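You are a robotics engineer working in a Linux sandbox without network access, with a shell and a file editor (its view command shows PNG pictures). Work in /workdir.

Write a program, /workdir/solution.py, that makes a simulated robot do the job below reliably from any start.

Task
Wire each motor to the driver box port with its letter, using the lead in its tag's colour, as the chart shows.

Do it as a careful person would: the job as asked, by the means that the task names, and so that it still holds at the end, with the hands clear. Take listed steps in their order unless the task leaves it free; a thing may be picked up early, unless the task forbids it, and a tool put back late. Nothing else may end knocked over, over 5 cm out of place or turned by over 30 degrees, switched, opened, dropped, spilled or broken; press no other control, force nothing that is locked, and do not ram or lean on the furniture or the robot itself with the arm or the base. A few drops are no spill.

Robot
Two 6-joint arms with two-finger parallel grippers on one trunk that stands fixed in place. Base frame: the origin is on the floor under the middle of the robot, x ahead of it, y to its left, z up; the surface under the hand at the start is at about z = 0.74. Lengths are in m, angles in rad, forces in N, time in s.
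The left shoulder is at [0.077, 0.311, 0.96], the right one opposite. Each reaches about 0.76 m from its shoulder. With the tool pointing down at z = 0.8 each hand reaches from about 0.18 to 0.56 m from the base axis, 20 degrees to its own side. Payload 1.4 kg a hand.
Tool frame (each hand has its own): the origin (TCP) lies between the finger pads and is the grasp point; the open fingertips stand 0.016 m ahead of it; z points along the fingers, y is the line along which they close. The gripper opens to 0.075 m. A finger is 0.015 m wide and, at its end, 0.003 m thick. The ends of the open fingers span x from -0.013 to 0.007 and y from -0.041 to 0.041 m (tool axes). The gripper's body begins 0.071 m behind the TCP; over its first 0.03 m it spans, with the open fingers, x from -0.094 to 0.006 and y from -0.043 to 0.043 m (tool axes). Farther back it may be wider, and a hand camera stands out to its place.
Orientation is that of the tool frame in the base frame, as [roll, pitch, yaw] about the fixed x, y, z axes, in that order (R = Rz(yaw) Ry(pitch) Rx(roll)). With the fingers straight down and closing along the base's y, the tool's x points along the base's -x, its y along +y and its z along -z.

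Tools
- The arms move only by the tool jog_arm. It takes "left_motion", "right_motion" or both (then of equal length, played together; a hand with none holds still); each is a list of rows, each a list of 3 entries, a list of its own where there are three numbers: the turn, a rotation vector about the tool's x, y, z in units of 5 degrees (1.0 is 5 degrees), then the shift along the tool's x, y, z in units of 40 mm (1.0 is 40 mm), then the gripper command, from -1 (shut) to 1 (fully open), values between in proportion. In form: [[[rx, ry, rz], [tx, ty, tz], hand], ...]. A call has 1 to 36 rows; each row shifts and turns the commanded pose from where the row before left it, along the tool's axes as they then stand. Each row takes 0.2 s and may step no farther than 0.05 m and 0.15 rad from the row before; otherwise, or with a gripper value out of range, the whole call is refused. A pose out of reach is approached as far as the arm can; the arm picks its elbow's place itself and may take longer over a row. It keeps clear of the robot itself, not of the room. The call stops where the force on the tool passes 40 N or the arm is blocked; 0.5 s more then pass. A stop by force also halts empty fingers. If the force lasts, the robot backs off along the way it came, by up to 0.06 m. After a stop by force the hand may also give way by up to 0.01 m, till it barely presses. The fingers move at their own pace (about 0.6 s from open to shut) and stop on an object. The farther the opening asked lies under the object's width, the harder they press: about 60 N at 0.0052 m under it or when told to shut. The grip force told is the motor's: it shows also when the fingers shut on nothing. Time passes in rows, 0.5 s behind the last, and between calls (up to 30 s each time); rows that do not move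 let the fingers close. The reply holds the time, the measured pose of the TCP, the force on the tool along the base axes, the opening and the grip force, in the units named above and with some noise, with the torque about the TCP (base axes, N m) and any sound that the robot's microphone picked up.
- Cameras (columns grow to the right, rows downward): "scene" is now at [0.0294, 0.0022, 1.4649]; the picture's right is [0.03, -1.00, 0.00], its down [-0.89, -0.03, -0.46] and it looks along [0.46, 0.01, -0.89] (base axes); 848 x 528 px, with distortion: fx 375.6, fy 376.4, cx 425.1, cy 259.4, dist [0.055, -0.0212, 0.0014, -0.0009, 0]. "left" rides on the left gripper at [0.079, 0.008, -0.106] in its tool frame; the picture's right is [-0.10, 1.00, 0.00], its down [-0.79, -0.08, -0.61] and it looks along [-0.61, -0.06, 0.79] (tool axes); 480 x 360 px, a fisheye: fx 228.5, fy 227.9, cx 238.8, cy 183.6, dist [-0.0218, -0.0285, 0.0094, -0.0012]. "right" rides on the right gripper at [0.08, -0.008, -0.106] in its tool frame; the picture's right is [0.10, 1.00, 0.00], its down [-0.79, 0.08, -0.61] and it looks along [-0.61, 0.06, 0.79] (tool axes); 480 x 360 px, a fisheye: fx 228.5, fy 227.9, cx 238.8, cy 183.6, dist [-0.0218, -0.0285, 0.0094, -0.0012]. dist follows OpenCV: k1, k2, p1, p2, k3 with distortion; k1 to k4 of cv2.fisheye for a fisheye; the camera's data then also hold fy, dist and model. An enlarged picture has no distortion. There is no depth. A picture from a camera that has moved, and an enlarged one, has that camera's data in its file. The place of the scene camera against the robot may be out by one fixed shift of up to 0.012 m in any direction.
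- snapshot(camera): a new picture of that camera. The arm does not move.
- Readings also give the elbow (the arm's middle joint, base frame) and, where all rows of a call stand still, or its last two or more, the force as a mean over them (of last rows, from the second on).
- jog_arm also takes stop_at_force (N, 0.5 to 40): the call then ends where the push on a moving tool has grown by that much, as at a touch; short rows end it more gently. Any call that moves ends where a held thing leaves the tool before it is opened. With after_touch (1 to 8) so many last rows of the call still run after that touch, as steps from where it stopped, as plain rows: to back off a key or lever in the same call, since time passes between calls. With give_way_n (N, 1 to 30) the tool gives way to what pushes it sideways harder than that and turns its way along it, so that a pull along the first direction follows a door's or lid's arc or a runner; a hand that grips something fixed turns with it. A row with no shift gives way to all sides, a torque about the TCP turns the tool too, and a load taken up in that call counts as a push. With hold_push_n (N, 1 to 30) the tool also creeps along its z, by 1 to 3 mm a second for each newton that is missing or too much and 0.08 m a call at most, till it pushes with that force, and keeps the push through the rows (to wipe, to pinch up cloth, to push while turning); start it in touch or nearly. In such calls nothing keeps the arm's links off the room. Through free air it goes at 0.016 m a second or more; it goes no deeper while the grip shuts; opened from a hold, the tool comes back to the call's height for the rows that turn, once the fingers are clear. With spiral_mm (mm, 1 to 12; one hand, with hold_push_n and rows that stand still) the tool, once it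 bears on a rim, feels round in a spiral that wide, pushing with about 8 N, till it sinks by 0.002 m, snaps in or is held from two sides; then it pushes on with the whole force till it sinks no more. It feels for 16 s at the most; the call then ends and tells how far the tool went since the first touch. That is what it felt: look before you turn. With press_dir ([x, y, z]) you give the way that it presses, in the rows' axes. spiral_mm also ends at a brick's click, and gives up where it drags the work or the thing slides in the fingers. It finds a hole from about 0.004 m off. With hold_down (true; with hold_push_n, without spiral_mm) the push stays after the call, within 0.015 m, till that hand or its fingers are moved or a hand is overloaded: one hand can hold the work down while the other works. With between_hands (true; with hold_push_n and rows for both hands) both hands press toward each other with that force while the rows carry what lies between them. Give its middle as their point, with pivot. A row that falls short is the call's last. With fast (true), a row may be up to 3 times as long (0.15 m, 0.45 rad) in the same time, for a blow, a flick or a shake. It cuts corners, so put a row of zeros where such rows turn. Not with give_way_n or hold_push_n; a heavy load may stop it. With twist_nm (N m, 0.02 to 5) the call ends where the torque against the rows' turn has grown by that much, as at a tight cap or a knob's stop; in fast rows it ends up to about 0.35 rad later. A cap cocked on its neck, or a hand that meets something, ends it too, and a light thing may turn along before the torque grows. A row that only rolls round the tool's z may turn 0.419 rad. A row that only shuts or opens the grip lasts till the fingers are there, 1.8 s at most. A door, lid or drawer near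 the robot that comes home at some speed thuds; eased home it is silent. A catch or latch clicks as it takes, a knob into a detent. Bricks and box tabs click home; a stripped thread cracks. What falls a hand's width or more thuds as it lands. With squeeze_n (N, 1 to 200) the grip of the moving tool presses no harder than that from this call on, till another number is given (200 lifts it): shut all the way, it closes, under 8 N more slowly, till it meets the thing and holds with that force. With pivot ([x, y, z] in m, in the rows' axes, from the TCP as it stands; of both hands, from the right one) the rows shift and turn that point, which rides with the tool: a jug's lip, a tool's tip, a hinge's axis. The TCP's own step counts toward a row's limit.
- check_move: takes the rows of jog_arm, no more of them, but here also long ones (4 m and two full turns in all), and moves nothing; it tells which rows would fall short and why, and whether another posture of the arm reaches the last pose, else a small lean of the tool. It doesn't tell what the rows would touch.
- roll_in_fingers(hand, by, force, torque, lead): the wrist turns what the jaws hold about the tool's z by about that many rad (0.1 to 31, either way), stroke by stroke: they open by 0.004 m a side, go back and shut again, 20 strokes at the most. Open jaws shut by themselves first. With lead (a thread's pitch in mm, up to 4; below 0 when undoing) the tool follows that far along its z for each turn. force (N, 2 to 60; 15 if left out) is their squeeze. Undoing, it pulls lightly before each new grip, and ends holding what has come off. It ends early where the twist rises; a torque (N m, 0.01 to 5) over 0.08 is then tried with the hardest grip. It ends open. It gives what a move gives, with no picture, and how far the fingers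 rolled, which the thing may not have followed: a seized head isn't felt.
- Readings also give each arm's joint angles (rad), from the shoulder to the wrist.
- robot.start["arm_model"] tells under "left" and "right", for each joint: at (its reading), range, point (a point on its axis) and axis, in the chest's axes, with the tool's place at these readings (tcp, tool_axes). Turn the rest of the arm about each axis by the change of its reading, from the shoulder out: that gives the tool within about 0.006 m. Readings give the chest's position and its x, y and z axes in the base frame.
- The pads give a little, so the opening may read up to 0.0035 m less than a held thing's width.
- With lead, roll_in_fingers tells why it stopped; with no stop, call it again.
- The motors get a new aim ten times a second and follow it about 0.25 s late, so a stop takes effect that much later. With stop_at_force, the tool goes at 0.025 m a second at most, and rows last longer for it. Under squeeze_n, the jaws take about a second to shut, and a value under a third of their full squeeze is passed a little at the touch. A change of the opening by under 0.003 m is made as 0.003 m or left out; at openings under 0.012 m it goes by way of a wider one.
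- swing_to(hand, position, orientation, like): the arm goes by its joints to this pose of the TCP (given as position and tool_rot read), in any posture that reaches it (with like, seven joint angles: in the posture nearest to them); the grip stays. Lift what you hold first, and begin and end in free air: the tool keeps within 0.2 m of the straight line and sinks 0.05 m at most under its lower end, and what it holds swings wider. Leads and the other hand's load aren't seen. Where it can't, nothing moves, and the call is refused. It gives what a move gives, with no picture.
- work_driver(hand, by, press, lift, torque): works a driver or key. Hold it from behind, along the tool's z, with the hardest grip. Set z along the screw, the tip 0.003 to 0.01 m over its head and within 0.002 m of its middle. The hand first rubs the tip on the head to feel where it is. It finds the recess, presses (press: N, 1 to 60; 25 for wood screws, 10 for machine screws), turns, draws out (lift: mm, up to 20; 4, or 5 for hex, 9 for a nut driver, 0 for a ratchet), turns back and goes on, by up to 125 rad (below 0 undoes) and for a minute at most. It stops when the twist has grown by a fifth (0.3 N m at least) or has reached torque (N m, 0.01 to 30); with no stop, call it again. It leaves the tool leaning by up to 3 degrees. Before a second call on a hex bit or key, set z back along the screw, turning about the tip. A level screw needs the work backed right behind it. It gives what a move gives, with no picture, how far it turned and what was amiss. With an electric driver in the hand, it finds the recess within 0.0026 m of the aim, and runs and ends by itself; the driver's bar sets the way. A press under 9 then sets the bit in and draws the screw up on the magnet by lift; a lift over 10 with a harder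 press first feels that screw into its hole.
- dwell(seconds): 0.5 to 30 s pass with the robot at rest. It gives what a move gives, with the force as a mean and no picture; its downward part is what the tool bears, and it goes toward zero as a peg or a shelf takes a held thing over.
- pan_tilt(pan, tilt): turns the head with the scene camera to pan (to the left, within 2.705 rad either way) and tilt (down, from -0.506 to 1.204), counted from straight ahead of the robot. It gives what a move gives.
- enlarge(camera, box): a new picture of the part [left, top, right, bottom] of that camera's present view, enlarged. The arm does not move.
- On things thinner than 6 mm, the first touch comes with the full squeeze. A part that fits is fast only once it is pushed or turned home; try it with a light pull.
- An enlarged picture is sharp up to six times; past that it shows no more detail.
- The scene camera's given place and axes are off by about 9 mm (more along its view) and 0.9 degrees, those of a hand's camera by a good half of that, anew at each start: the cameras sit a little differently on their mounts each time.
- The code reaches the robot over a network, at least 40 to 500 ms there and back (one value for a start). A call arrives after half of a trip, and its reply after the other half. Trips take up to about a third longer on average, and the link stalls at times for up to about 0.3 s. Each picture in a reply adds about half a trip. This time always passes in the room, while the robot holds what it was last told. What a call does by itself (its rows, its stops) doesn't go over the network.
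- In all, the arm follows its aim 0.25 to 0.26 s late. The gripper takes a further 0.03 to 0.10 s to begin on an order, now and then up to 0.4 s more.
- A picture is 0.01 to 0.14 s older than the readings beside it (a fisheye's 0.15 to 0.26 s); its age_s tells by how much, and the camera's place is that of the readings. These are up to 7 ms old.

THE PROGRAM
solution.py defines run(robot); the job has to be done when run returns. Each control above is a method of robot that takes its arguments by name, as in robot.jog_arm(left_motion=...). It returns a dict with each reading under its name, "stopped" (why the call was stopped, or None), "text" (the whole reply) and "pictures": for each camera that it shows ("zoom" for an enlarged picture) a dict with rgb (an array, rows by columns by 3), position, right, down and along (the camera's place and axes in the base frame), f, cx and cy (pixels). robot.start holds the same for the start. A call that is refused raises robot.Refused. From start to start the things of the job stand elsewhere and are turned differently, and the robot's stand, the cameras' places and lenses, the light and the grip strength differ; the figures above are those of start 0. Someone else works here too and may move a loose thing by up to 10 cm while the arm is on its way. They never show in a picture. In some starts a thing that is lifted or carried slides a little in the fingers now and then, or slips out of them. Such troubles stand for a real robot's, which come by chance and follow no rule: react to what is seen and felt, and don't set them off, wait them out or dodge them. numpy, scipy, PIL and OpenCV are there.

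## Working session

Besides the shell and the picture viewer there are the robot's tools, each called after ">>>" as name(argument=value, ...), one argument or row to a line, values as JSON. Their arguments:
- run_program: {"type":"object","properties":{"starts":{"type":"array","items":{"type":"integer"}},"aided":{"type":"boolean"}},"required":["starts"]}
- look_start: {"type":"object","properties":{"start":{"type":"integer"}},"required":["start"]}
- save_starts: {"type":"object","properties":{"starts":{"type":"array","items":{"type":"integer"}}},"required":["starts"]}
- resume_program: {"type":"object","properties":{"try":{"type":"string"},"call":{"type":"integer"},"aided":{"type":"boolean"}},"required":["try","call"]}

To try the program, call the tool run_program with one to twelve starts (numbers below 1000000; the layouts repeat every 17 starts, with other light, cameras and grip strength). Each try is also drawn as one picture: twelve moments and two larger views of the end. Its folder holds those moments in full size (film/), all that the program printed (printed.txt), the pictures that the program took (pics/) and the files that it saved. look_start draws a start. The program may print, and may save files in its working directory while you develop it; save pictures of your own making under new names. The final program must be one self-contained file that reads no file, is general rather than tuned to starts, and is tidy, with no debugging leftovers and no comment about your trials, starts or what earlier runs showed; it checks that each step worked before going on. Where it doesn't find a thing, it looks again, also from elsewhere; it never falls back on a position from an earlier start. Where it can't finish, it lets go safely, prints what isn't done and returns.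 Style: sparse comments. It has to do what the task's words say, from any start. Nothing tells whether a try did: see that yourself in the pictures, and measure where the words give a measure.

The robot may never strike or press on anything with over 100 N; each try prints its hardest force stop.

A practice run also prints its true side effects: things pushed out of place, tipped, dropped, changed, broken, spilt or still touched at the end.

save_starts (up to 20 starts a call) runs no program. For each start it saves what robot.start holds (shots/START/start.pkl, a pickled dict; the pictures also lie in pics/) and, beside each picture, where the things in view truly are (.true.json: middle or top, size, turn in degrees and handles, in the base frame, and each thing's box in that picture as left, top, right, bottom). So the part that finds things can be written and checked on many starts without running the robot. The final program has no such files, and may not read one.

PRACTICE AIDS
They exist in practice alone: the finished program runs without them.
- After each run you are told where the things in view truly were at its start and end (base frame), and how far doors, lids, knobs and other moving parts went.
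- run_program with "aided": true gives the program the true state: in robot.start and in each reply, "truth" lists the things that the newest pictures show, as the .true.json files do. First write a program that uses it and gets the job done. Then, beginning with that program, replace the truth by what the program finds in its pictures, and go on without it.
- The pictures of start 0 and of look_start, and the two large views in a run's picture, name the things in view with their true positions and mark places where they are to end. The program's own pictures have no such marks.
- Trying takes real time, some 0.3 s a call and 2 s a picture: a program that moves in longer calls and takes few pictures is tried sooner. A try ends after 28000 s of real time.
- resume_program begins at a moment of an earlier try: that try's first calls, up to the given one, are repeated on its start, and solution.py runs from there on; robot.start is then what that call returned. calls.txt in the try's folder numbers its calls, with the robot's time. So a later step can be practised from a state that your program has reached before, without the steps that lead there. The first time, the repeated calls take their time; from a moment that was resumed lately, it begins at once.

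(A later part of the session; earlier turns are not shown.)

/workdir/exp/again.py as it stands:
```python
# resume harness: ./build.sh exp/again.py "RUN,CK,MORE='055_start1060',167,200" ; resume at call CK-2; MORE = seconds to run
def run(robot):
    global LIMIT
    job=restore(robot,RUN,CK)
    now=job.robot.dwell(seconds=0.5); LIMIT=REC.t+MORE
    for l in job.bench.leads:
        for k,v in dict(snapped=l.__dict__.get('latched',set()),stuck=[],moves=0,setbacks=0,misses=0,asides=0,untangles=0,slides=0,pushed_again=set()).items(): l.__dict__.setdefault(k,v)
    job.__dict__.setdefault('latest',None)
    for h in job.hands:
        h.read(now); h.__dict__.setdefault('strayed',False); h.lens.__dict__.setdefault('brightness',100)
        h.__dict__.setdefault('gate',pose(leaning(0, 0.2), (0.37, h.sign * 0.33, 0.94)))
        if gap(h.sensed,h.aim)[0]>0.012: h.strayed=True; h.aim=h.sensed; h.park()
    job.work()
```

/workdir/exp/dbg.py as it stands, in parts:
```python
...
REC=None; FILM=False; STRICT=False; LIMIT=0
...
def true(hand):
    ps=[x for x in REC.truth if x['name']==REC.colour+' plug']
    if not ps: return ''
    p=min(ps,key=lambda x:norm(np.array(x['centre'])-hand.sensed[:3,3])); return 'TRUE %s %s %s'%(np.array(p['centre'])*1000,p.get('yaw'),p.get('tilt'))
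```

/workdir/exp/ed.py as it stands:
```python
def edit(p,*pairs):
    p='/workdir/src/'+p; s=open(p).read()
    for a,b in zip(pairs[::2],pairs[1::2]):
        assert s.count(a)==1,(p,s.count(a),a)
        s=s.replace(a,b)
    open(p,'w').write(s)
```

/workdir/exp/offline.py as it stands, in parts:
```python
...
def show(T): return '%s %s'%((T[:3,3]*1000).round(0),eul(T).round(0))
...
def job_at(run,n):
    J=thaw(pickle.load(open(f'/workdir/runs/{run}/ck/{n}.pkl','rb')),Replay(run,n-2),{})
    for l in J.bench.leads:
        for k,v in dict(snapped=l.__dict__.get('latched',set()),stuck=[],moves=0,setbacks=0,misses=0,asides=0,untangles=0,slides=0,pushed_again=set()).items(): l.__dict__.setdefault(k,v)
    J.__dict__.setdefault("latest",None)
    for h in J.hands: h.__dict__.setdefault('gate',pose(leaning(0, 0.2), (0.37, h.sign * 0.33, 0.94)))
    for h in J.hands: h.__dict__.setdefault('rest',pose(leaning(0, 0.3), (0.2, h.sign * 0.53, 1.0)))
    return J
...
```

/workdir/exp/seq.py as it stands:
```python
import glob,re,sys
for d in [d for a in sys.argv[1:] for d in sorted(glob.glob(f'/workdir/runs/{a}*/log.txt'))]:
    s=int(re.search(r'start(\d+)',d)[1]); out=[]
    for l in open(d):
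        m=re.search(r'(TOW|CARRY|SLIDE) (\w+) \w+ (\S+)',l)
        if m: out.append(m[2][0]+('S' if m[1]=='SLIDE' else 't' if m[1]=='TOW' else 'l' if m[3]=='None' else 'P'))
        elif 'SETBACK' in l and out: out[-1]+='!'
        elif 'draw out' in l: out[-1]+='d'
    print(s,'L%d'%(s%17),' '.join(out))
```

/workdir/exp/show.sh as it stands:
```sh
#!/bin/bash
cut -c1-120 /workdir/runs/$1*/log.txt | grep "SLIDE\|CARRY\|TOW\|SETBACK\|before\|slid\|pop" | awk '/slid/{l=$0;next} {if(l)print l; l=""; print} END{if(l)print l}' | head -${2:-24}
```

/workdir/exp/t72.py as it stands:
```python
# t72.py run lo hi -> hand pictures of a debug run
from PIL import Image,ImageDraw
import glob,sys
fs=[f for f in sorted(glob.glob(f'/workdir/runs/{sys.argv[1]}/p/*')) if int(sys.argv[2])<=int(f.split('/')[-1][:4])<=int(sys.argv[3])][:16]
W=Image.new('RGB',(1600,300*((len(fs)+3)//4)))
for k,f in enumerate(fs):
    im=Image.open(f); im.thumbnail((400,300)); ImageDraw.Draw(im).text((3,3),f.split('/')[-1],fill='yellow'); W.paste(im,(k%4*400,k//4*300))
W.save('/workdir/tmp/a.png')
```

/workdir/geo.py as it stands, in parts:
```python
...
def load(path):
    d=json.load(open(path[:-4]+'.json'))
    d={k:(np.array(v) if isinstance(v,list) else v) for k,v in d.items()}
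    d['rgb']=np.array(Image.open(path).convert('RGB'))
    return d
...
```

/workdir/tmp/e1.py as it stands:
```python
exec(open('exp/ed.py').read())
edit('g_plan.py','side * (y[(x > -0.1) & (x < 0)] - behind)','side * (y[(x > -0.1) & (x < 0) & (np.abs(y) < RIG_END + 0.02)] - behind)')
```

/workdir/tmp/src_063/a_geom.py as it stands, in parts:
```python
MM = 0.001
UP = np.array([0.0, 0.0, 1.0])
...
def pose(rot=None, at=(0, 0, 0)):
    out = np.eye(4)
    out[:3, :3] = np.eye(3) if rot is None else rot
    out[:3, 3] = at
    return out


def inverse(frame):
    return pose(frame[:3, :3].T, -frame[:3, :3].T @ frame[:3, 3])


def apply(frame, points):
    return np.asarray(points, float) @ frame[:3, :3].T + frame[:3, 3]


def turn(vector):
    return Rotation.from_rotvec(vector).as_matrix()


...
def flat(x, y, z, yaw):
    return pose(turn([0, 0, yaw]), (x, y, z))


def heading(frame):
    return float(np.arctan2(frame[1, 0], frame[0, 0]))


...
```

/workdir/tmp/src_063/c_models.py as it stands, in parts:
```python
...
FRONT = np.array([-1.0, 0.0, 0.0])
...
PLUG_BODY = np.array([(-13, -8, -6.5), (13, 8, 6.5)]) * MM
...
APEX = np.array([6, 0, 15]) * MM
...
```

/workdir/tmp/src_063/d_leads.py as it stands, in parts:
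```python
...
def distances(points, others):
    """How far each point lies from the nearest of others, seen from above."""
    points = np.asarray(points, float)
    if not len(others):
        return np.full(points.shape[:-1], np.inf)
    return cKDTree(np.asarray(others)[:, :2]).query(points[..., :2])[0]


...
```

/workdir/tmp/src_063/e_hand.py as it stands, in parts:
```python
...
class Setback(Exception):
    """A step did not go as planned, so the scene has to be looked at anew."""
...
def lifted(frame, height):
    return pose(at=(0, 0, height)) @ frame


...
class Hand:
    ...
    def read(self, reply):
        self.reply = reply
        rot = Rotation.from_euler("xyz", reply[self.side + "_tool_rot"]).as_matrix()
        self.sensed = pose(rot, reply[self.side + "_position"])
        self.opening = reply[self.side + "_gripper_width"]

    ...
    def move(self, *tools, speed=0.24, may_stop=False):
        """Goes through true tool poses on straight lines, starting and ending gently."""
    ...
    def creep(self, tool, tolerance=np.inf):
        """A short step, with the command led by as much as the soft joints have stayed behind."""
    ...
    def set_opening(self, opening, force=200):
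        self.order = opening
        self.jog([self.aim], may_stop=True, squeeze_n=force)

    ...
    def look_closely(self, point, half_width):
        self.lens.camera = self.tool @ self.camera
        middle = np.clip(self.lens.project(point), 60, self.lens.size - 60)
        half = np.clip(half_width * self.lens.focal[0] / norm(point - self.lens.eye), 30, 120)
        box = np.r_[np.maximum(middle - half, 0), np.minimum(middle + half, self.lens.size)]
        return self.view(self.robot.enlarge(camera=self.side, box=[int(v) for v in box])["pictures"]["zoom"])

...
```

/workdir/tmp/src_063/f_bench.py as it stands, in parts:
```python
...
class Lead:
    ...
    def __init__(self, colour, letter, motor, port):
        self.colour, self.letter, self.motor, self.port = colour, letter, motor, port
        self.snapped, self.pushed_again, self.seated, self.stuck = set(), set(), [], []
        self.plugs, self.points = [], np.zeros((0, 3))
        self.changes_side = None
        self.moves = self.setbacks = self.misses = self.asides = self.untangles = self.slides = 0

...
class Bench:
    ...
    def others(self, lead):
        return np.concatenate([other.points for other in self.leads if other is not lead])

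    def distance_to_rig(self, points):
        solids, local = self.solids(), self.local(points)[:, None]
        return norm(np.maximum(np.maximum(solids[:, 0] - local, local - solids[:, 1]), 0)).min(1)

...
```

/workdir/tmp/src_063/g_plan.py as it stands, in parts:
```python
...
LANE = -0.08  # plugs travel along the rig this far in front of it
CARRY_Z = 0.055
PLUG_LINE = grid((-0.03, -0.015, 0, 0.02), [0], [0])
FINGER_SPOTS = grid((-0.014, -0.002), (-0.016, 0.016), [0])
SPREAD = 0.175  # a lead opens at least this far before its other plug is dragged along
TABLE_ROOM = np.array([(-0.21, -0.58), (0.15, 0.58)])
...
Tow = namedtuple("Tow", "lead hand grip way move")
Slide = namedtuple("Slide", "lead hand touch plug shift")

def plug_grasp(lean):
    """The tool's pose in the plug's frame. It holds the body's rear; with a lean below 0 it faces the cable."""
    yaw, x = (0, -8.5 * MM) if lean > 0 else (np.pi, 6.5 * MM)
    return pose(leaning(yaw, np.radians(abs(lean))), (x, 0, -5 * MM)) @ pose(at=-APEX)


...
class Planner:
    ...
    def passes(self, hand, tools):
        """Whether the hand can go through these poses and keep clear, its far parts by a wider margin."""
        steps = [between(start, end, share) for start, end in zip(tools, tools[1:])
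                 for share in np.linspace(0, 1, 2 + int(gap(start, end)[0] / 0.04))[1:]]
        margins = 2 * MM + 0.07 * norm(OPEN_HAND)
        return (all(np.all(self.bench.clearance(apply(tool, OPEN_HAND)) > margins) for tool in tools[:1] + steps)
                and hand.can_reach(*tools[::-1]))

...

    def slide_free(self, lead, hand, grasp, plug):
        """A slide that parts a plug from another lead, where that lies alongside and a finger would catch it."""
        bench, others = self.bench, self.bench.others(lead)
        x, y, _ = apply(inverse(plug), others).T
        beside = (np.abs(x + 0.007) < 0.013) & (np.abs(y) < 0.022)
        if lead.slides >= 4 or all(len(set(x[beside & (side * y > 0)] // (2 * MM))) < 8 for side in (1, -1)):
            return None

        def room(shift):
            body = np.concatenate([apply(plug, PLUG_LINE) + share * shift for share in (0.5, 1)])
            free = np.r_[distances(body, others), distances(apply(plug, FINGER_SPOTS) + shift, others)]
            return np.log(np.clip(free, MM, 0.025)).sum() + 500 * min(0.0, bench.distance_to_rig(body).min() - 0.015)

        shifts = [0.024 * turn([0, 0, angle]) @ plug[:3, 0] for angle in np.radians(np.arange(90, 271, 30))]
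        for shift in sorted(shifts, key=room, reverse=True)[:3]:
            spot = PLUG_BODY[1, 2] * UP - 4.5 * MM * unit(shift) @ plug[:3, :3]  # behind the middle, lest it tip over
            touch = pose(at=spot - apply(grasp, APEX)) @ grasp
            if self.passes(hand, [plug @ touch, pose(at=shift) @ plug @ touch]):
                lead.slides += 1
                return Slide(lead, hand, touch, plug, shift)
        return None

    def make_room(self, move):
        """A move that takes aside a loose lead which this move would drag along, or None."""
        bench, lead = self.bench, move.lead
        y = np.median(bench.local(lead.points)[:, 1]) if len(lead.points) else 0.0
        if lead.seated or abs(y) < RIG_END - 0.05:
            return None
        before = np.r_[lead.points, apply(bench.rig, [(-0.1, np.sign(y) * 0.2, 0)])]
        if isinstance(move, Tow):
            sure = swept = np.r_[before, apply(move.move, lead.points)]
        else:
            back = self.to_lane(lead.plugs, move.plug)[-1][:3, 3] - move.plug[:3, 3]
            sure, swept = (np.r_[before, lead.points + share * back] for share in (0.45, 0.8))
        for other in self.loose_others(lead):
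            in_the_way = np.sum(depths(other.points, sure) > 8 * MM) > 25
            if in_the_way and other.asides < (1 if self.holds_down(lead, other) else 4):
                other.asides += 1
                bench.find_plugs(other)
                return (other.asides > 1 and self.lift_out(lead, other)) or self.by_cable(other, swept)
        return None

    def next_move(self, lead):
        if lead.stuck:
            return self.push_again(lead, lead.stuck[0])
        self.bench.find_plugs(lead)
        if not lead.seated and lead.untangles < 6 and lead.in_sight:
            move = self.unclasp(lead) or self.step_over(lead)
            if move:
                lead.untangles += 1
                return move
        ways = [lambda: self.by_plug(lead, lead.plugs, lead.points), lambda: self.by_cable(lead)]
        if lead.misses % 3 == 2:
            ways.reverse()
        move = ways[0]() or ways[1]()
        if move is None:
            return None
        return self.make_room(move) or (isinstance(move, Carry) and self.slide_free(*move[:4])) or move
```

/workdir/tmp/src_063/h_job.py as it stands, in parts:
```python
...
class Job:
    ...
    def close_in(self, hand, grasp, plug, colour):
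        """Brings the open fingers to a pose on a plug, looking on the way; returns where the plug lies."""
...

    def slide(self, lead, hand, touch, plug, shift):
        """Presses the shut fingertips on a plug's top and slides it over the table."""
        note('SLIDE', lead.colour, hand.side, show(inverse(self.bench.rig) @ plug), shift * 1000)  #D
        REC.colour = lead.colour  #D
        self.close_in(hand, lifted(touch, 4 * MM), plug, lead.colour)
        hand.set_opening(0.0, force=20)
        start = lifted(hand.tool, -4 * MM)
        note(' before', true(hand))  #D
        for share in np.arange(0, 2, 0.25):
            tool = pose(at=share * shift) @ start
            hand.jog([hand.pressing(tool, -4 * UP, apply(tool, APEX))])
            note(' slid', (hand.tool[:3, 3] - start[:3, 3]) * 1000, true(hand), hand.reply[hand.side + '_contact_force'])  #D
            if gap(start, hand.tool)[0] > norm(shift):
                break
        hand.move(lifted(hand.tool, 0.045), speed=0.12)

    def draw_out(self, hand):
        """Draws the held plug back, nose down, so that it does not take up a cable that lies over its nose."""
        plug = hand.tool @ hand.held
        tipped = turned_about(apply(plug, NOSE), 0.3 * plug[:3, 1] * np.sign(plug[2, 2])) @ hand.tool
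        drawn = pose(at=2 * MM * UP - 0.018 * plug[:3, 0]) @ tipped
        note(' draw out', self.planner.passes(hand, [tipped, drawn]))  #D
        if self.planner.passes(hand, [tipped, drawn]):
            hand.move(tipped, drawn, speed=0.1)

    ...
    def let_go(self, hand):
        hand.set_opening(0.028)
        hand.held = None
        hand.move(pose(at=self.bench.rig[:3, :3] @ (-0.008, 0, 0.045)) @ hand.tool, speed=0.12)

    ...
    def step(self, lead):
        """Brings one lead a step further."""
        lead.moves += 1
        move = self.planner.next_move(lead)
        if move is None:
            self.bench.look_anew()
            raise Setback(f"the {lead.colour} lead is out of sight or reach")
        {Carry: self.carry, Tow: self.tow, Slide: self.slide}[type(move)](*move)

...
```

View /workdir/tmp/a.png

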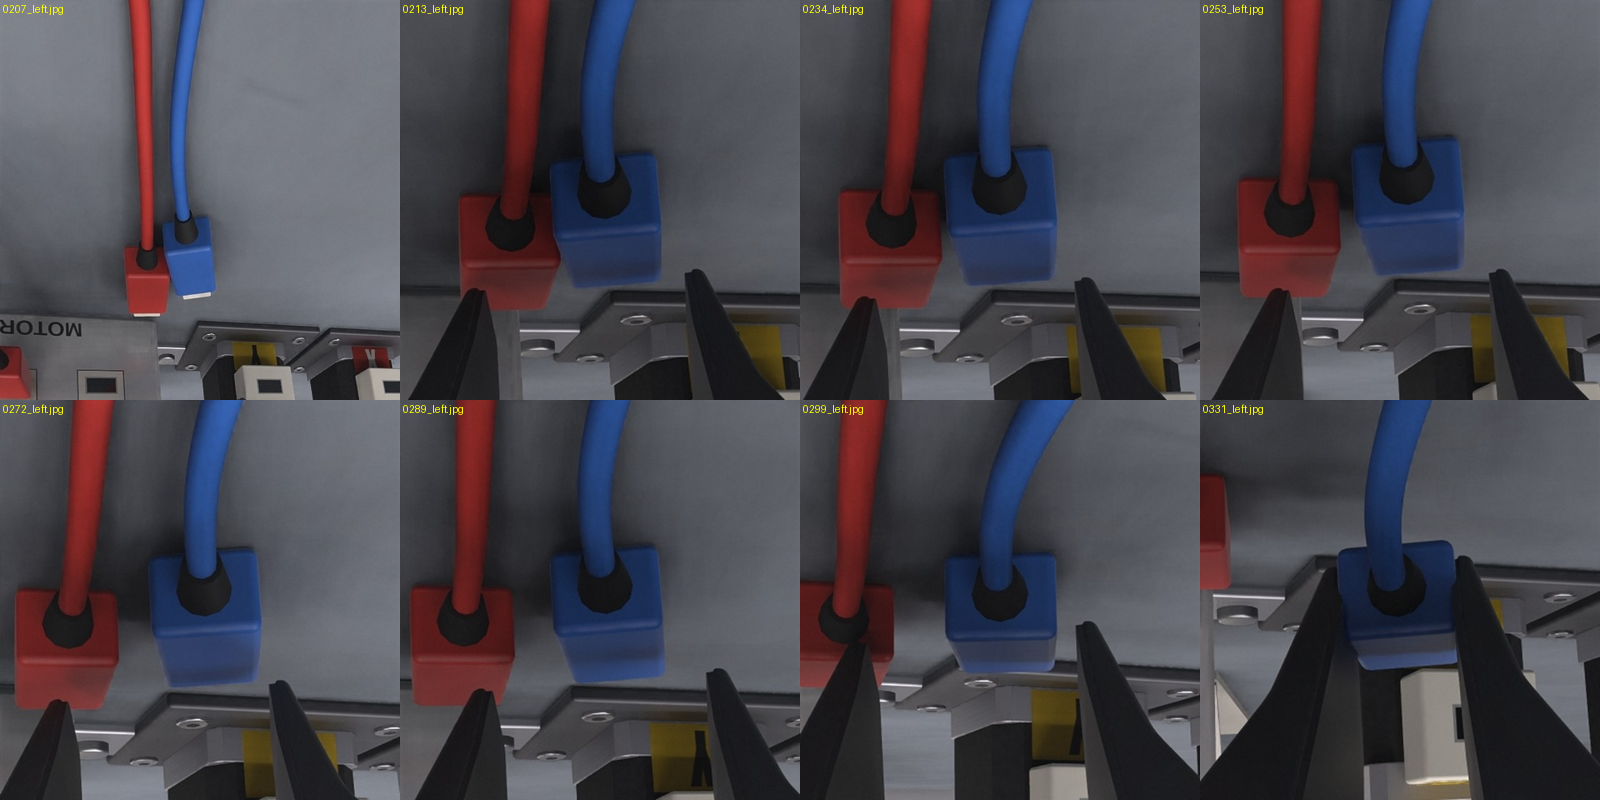

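```bash
cd /workdir; python3 - <<'E'
exec(open('exp/ed.py').read())
s=open('src/g_plan.py').read()
old=s[s.index("        shifts = [0.024 * turn"):s.index("    def make_room")]
edit('g_plan.py',old,'''        ways = [turn([0, 0, angle]) @ FRONT for angle in np.radians([-35, -15, 15, 35])]  # sideways it would tip over
        for way in sorted(ways, key=lambda way: -room(SLIDE * plug[:3, :3] @ way)):
            touch = pose(at=PLUG_BODY[1, 2] * UP - 5 * MM * way - apply(grasp, APEX)) @ grasp
            shift = SLIDE * plug[:3, :3] @ way
            if room(shift) > room(0 * shift) + 1 and self.passes(hand, [plug @ touch, pose(at=shift) @ plug @ touch]):
                lead.slides += 1
                return Slide(lead, hand, touch, plug, shift)
        return None

''','''CARRY_Z = 0.055
''','''CARRY_Z = 0.055
SLIDE = 0.032
''')
edit('h_job.py','np.arange(0, 2, 0.25)','np.arange(0, 2, 0.2)')
E
cat > exp/t74.py <<'E'
exec(open('/workdir/exp/offline.py').read())
note=lambda *a:None
R=pickle.load(open('/workdir/tmp/around.pkl','rb'))
for p in R:
    x,y,_=np.concatenate([v for k,v in p['pts'].items() if k!=p['colour']]).T*1000
    bb=(abs(x+7)<13)&(abs(y)<22)
    if max(len(set(x[bb&(s*y>0)]//2)) for s in (1,-1))<8: continue
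    J=job_at(p['run'],p['ck']); b=J.bench; b.views=[]; lead=[l for l in b.leads if l.colour==p['colour']][0]; h=[h for h in J.hands if h.side==p['side']][0]
    plug=b.rig@flat(*np.array(p['v'][:3])*MM,np.radians(p['v'][5]))
    m=J.planner.slide_free(lead,h,plug_grasp(40),plug)
    print(p['run'][:3],p['run'][9:],p['ck'],m and ('%.0f'%(1000*(m.shift@plug[:3,1])),'%.0f'%(1000*distances(apply(plug,FINGER_SPOTS)+m.shift,b.others(lead)).min())),end=' | ')
E
python3 exp/t74.py; ./build.sh exp/again.py "RUN,CK,MORE='063_start1162',204,45"; python3 exp/steps.py 063_start1145 | sed -n 9,11p;  python3 exp/steps.py 063_start1026 | sed -n 8,10p
```

```text
032 316 247 ('-18', '9') | 032 316 273 ('18', '1') | 032 333 244 ('-18', '13') | 032 333 434 None | 032 333 457 ('-18', '23') | 032 333 478 ('-8', '19') | 032 333 543 ('-8', '17') | 033 356 116 ('8', '15') | 033 367 355 ('-8', '1') | 033 384 247 ('18', '2') | 038 514 284 ('-18', '19') | 038 517 109 ('8', '18') | 038 517 314 ('18', '16') | 038 517 402 ('-18', '9') | 038 517 429 ('-18', '9') | 038 517 470 None | 038 517 1217 ('18', '7') | 038 517 1370 ('18', '7') | 038 517 1397 ('18', '7') | 038 522 143 ('18', '18') | 039 613 802 ('18', '19') | 039 623 202 ('18', '23') | 039 623 229 ('18', '15') | 039 623 274 ('18', '1') | 039 626 321 ('18', '8') | 044 747 129 None | 044 758 266 ('18', '0') | 044 764 110 ('8', '15') | 044 809 250 ('8', '0') | 044 826 246 ('-18', '6') | 055 1060 167 ('18', '4') | 166 CARRY blue left (-2,273,10)>(-80,-56,-45)
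203 CARRY blue right -0.019 (-50,110,23)>(-58,-19,0)
248 CARRY blue right -0.22 (-21,-78,-9)>(-58,-220,0)
157 CARRY blue left (-5,314,28)>(-80,-56,-45)
194 CARRY blue left -0.019 (-57,112,26)>(-58,-19,0)
249 CARRY blue right -0.22 (-21,-76,-8)>(-58,-220,0)
```

>>> resume_program(
  try="063_start1162",
  call=202,
  aided=true,
)

```text
start 1162: the program ran to its end; ended at 295 s after 44 calls; force stops 0; side effects: none; picture: runs/064_start1162/film.png
truly, at the start (base frame, m): red lead middle [0.512, -0.297, 0.744]; red plug middle [0.609, -0.266, 0.746], turned -89.0 degrees; red plug middle [0.613, -0.318, 0.746], turned -85.0 degrees; yellow lead middle [0.446, 0.399, 0.743]; yellow plug middle [0.526, 0.465, 0.746], turned -68.0 degrees; yellow plug middle [0.549, 0.409, 0.746], turned -68.0 degrees; green lead middle [0.484, -0.358, 0.744]; green plug middle [0.556, -0.432, 0.746], turned -119.0 degrees; green plug middle [0.586, -0.379, 0.747], turned -118.0 degrees; blue lead middle [0.558, 0.284, 0.743]; blue plug middle [0.664, 0.265, 0.746], turned -75.0 degrees; blue plug middle [0.649, 0.322, 0.746], turned -75.0 degrees
truly, at the end (base frame, m): red lead middle [0.39, 0.028, 0.75]; red plug middle [0.474, 0.074, 0.746], turned -82.0 degrees; red plug middle [0.497, 0.019, 0.776], turned -90.0 degrees; yellow lead middle [0.446, 0.399, 0.743]; yellow plug middle [0.526, 0.465, 0.746], turned -68.0 degrees; yellow plug middle [0.549, 0.409, 0.746], turned -68.0 degrees; green lead middle [0.394, -0.457, 0.743]; green plug middle [0.509, -0.446, 0.746], turned -60.0 degrees; green plug middle [0.407, -0.332, 0.746], turned -21.0 degrees; blue lead middle [0.358, 0.044, 0.746]; blue plug middle [0.44, -0.046, 0.748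], turned -124.0 degrees; blue plug middle [0.451, 0.085, 0.746], turned -69.0 degrees
```

```bash
cd /workdir && cut -c1-130 runs/064_start1162/log.txt | grep -v "offset\|near\| rig \|short\|place\|touched\|pulled\|pushed\|SAYS" | head -28
```

```text
[207 248s] CHECKPOINT 207 
[207 248s] plug blue [-70.5 -51.1   6.2] [  1.    5.5 -40. ] 0.95 0.95
[207 248s] plug blue [-52.4  89.1   6.3] [-1.7  0.6 19.9] 1.00 0.95
[208 248s] SLIDE blue left [-52.4  89.1   6.5] [ 0.   0.  19.9] [-30.9   8.3   0. ]
[210 255s]  seen [-2.4 -4.1  3.2] [-1.3  0.6  1.2] 1.00 0.94
[212 257s]  plug 1.00 0.93 [-1.5  1.4 21.2] miss [ 1.4 -2.3 19.1]
[215 259s]  plug 0.99 0.88 [-1.4  1.  21.3] miss [-1.8 -0.5 -1.3]
[216 261s]  before TRUE [457.  89. 746.] -70.0 90
[217 262s]  slid [-1.4  0.1  0.8] TRUE [457.  89. 746.] -70.0 90 [-0.7, 0.5, 10.7]
[218 263s]  slid [-1.5  0.4  1.5] TRUE [457.  89. 746.] -70.0 90 [4.7, -6.4, 3.2]
[219 264s]  slid [-3.4 -1.1  2.1] TRUE [457.  89. 746.] -70.0 90 [6.1, -3.9, 1.5]
[220 264s]  slid [-7.6  0.7  2. ] TRUE [456.  90. 746.] -69.0 90 [3.4, -2.0, 1.4]
[221 265s]  slid [-12.4   2.1   1.9] TRUE [455.  90. 746.] -69.0 90 [2.6, -0.7, 2.5]
[222 266s]  slid [-18.3   4.1   1.8] TRUE [454.  91. 747.] -69.0 90 [3.5, -1.9, 4.6]
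[223 267s]  slid [-27.1   6.    2.4] TRUE [450.  91. 751.] -70.0 107 [3.2, -1.4, 2.4]
[224 268s]  slid [-48.9  18.   -9.9] TRUE [455.  87. 746.] -69.0 90 [1.2, -0.6, 1.7]
[228 272s] CHECKPOINT 228 
[228 272s] plug blue [-69.5 -47.8   6.1] [  1.9   5.8 -36.3] 0.95 0.95
[228 272s] plug blue [-55.1  86.9   6.4] [-1.8  0.2 20.9] 0.99 0.95
[229 272s] SLIDE blue left [-55.1  86.9   6.5] [ 0.   0.  20.9] [-31.1   7.7   0. ]
[231 279s]  seen [-2.3 -3.5  2.8] [-1.2  0.8  1.2] 1.00 0.94
[233 280s]  plug 1.00 0.95 [-1.7  1.4 22.3] miss [ 0.4 -1.1 19. ]
[235 282s]  plug 0.99 0.89 [-1.3  1.3 22.3] miss [-0.1 -2.3  0.9]
[236 284s]  before TRUE [455.  87. 746.] -69.0 90
[237 285s]  slid [-1.8 -0.6  1. ] TRUE [455.  87. 746.] -69.0 90 [0.2, -0.9, 7.0]
[238 286s]  slid [-2.3 -1.2  1.4] TRUE [455.  87. 746.] -69.0 90 [1.8, -2.4, 4.6]
[239 286s]  slid [-3.6 -1.5  1.9] TRUE [455.  87. 746.] -69.0 90 [4.1, -2.8, 1.4]
[240 287s]  slid [-9.1  0.6  2. ] TRUE [453.  88. 746.] -68.0 90 [2.8, -1.7, 2.1]
```

```bash
cd /workdir; python3 - <<'E'
exec(open('exp/ed.py').read())
s=open('src/g_plan.py').read()
old=s[s.index("    def slide_free"):s.index("    def make_room")]
edit('g_plan.py',old,'''    def nudge(self, lead, hand, grasp, plug):
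        """A short move that parts a plug from another lead, where that lies alongside and a finger would catch it."""
        bench, others = self.bench, self.bench.others(lead)
        x, y, _ = apply(inverse(plug), others).T
        beside = (np.abs(x + 0.007) < 0.013) & (np.abs(y) < 0.022)
        if lead.nudges >= 4 or all(len(set(x[beside & (side * y > 0)] // (2 * MM))) < 8 for side in (1, -1)):
            return None

        def room(shift):
            body = np.concatenate([apply(plug, PLUG_LINE) + share * shift for share in (0.5, 1)])
            free = np.r_[distances(body, others), distances(apply(plug, FINGER_SPOTS) + shift, others)]
            return np.log(np.clip(free, MM, 0.025)).sum() + 500 * min(0.0, bench.distance_to_rig(body).min() - 0.015)

        tail_is_free = not np.any((np.abs(x + 0.027) < 0.011) & (np.abs(y) < 0.0105))
        spot, opening = TAIL_PINCH if tail_is_free and not lead.misses % 2 else TOP_PINCH
        pinch = pose(at=spot - apply(grasp, APEX)) @ grasp
        shifts = [0.026 * turn([0, 0, angle]) @ plug[:3, 0] for angle in np.radians(np.arange(0, 360, 30))]
        for shift in sorted(shifts, key=room, reverse=True)[:3]:
            if room(shift) > room(0 * shift) + 1 and self.passes(hand, [plug @ pinch, pose(at=shift) @ plug @ pinch]):
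                lead.nudges += 1
                return Nudge(lead, hand, pinch, opening, plug, shift)
        return None

''','''SLIDE = 0.032
''','','''Slide = namedtuple("Slide", "lead hand touch plug shift")''','''Nudge = namedtuple("Nudge", "lead hand pinch opening plug shift")''',
'self.slide_free(','self.nudge(',
'''SPREAD = ''','''TAIL_PINCH = np.array([-28, 0, -4]) * MM, 0.0125  # a spot in the plug's frame and an opening
TOP_PINCH = np.array([-6, 0, 2.5]) * MM, 0.025  # above a cable that lies beside the plug
SPREAD = ''')
edit('f_bench.py','self.slides','self.nudges')
s=open('src/h_job.py').read()
old=s[s.index("    def slide(self"):s.index("    def draw_out")]
edit('h_job.py',old,'''    def nudge(self, lead, hand, pinch, opening, plug, shift):
        """Pinches a crowded plug where the fingers have room, and shifts it."""
        note('NUDGE', lead.colour, hand.side, opening, show(inverse(self.bench.rig) @ plug), shift * 1000)  #D
        REC.colour = lead.colour  #D
        lead.misses += 1
        plug = self.close_in(hand, lifted(pinch, 0.012), plug, lead.colour)
        tool = flat(*plug[:3, 3], heading(plug)) @ pinch
        hand.set_opening(opening)
        hand.creep(lifted(tool, 0.01), MM)
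        hand.creep(tool, MM)
        hand.look_closely(plug[:3, 3], 0.03)  #D
        hand.set_opening(0.0, force=20)
        hand.look_closely(plug[:3, 3], 0.03)  #D
        note(' before', true(hand), hand.opening, (hand.tool[:3, 3] - tool[:3, 3]) * 1000)  #D
        hand.held = pose(at=APEX)
        if hand.opening < 0.7 * MM:
            raise Setback(f"the fingers missed the {lead.colour} plug")
        shifted = pose(at=shift) @ hand.tool
        hand.move(lifted(hand.tool, 0.006), lifted(shifted, 0.006), speed=0.06)
        hand.creep(shifted, 2 * MM)
        hand.look_closely(plug[:3, 3], 0.05)  #D
        note(' slid', true(hand))  #D
        lead.misses = 0
        self.let_go(hand)

''','Slide: self.slide','Nudge: self.nudge')
E
sed -i 's/slides=0/nudges=0/' exp/offline.py exp/again.py; sed -i 's/SLIDE/NUDGE/g' exp/seq.py exp/show.sh; sed -i "s/'S' if/'N' if/" exp/seq.py; sed -i "s/slide_free/nudge/; s/m and ('%.0f'%(1000\*(m.shift@plug\[:3,1\]))/m and ('T' if m.opening<0.02 else 'H'/" exp/t74.py; python3 exp/t74.py | tr -d "'"; ./build.sh exp/again.py "RUN,CK,MORE='063_start1162',204,45"
```

```text
032 316 247 (H, 12) | 032 316 273 (H, 19) | 032 333 244 (H, 15) | 032 333 434 (H, 2) | 032 333 457 (T, 22) | 032 333 478 (T, 13) | 032 333 543 (T, 14) | 033 356 116 (H, 13) | 033 367 355 (H, 16) | 033 384 247 (H, 15) | 038 514 284 (H, 29) | 038 517 109 (H, 11) | 038 517 314 (H, 24) | 038 517 402 (H, 21) | 038 517 429 (H, 20) | 038 517 470 (T, 21) | 038 517 1217 (H, 12) | 038 517 1370 (H, 16) | 038 517 1397 (H, 18) | 038 522 143 (H, 20) | 039 613 802 (T, 17) | 039 623 202 (H, 22) | 039 623 229 (T, 21) | 039 623 274 (H, 19) | 039 626 321 (H, 23) | 044 747 129 (H, 20) | 044 758 266 (H, 17) | 044 764 110 (H, 13) | 044 809 250 (H, 19) | 044 826 246 (H, 16) | 055 1060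 167 (H, 18) | 
```

>>> resume_program(
  try="063_start1162",
  call=202,
  aided=true,
)

```text
start 1162: the program ran to its end; ended at 314 s after 71 calls; force stops 0; side effects: none; picture: runs/065_start1162/film.png
truly, at the start (base frame, m): red lead middle [0.512, -0.297, 0.744]; red plug middle [0.609, -0.266, 0.746], turned -89.0 degrees; red plug middle [0.613, -0.318, 0.746], turned -85.0 degrees; yellow lead middle [0.446, 0.399, 0.743]; yellow plug middle [0.526, 0.465, 0.746], turned -68.0 degrees; yellow plug middle [0.549, 0.409, 0.746], turned -68.0 degrees; green lead middle [0.484, -0.358, 0.744]; green plug middle [0.556, -0.432, 0.746], turned -119.0 degrees; green plug middle [0.586, -0.379, 0.747], turned -118.0 degrees; blue lead middle [0.558, 0.284, 0.743]; blue plug middle [0.664, 0.265, 0.746], turned -75.0 degrees; blue plug middle [0.649, 0.322, 0.746], turned -75.0 degrees
truly, at the end (base frame, m): red lead middle [0.391, 0.028, 0.75]; red plug middle [0.476, 0.074, 0.746], turned -81.0 degrees; red plug middle [0.497, 0.019, 0.776], turned -90.0 degrees; yellow lead middle [0.446, 0.399, 0.743]; yellow plug middle [0.526, 0.465, 0.746], turned -68.0 degrees; yellow plug middle [0.549, 0.409, 0.746], turned -68.0 degrees; green lead middle [0.394, -0.457, 0.743]; green plug middle [0.509, -0.446, 0.746], turned -60.0 degrees; green plug middle [0.407, -0.332, 0.746], turned -21.0 degrees; blue lead middle [0.403, -0.012, 0.755]; blue plug middle [0.489, -0.071, 0.746], turned -94.0 degrees; blue plug middle [0.497, -0.019, 0.776], turned -90.0 degrees
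```

```bash
cd /workdir && cut -c1-130 runs/065_start1162/log.txt | grep -v "offset\|near\| rig \|short\|place\|touched\|pulled\|pushed\|SAYS" | head -20; python3 exp/t72.py 065_start1162 209 240
```

```text
[207 248s] CHECKPOINT 207 
[207 248s] plug blue [-70.5 -51.1   6.2] [  1.    5.5 -40.1] 0.96 0.95
[207 248s] plug blue [-52.4  89.1   6.3] [-1.7  0.6 19.9] 1.00 0.95
[208 248s] NUDGE blue left 0.025 [-52.4  89.1   6.5] [ 0.   0.  19.9] [-8.9 24.4  0. ]
[210 255s]  seen [-2.9 -4.2  2.8] [-1.8  0.7  1.1] 1.00 0.93
[212 256s]  plug 1.00 0.96 [-1.   1.3 21.3] miss [ 1.9 -1.9 19.3]
[214 257s]  plug 1.00 0.94 [-1.3  1.1 21.2] miss [-0.7 -0.1  0.1]
[225 266s]  before TRUE [458.  87. 747.] -70.0 90 0.0149 [ 0.1 -0.9 -1.2]
[229 269s]  slid TRUE [449. 110. 747.] -70.0 91
[234 274s] CHECKPOINT 234 
[234 274s] plug blue [-69.7 -47.8   6.2] [  1.9   5.5 -36.6] 0.96 0.94
[234 274s] plug blue [-60.9 109.    6.3] [-3.4  0.6 27.4] 0.99 0.94
[235 274s] CARRY blue left -0.019 [-60.9 109.    6.5] [ 0.   0.  27.4] [-60.9 109.   55. ] [ 0.   0.  27.4] [-80.   1.  55.] [0. 0
[237 281s]  seen [-1.3 -2.5  0.8] [-1.7  1.4  1.5] 1.00 0.93
[239 282s]  plug 1.00 0.90 [-1.9  1.3 29.2] miss [-1.  -3.3 18. ]
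[241 284s]  plug 0.98 0.77 [-1.5  1.3 29.7] miss [ 0.8 -3.2  0.1]
[244 286s]   held [-3.2 -0.1  1.3] [ 3.2  0.2 -0. ] 1.00 29 0.0149
[247 288s]   held [-2.5 -0.1  1. ] [1. 1. 0.] 1.00 37 0.0146
[250 290s]   held [-2.2 -0.1  1. ] [1.3 0.7 0. ] 1.00 37 0.0146
[275 314s] CHECKPOINT 275 
```

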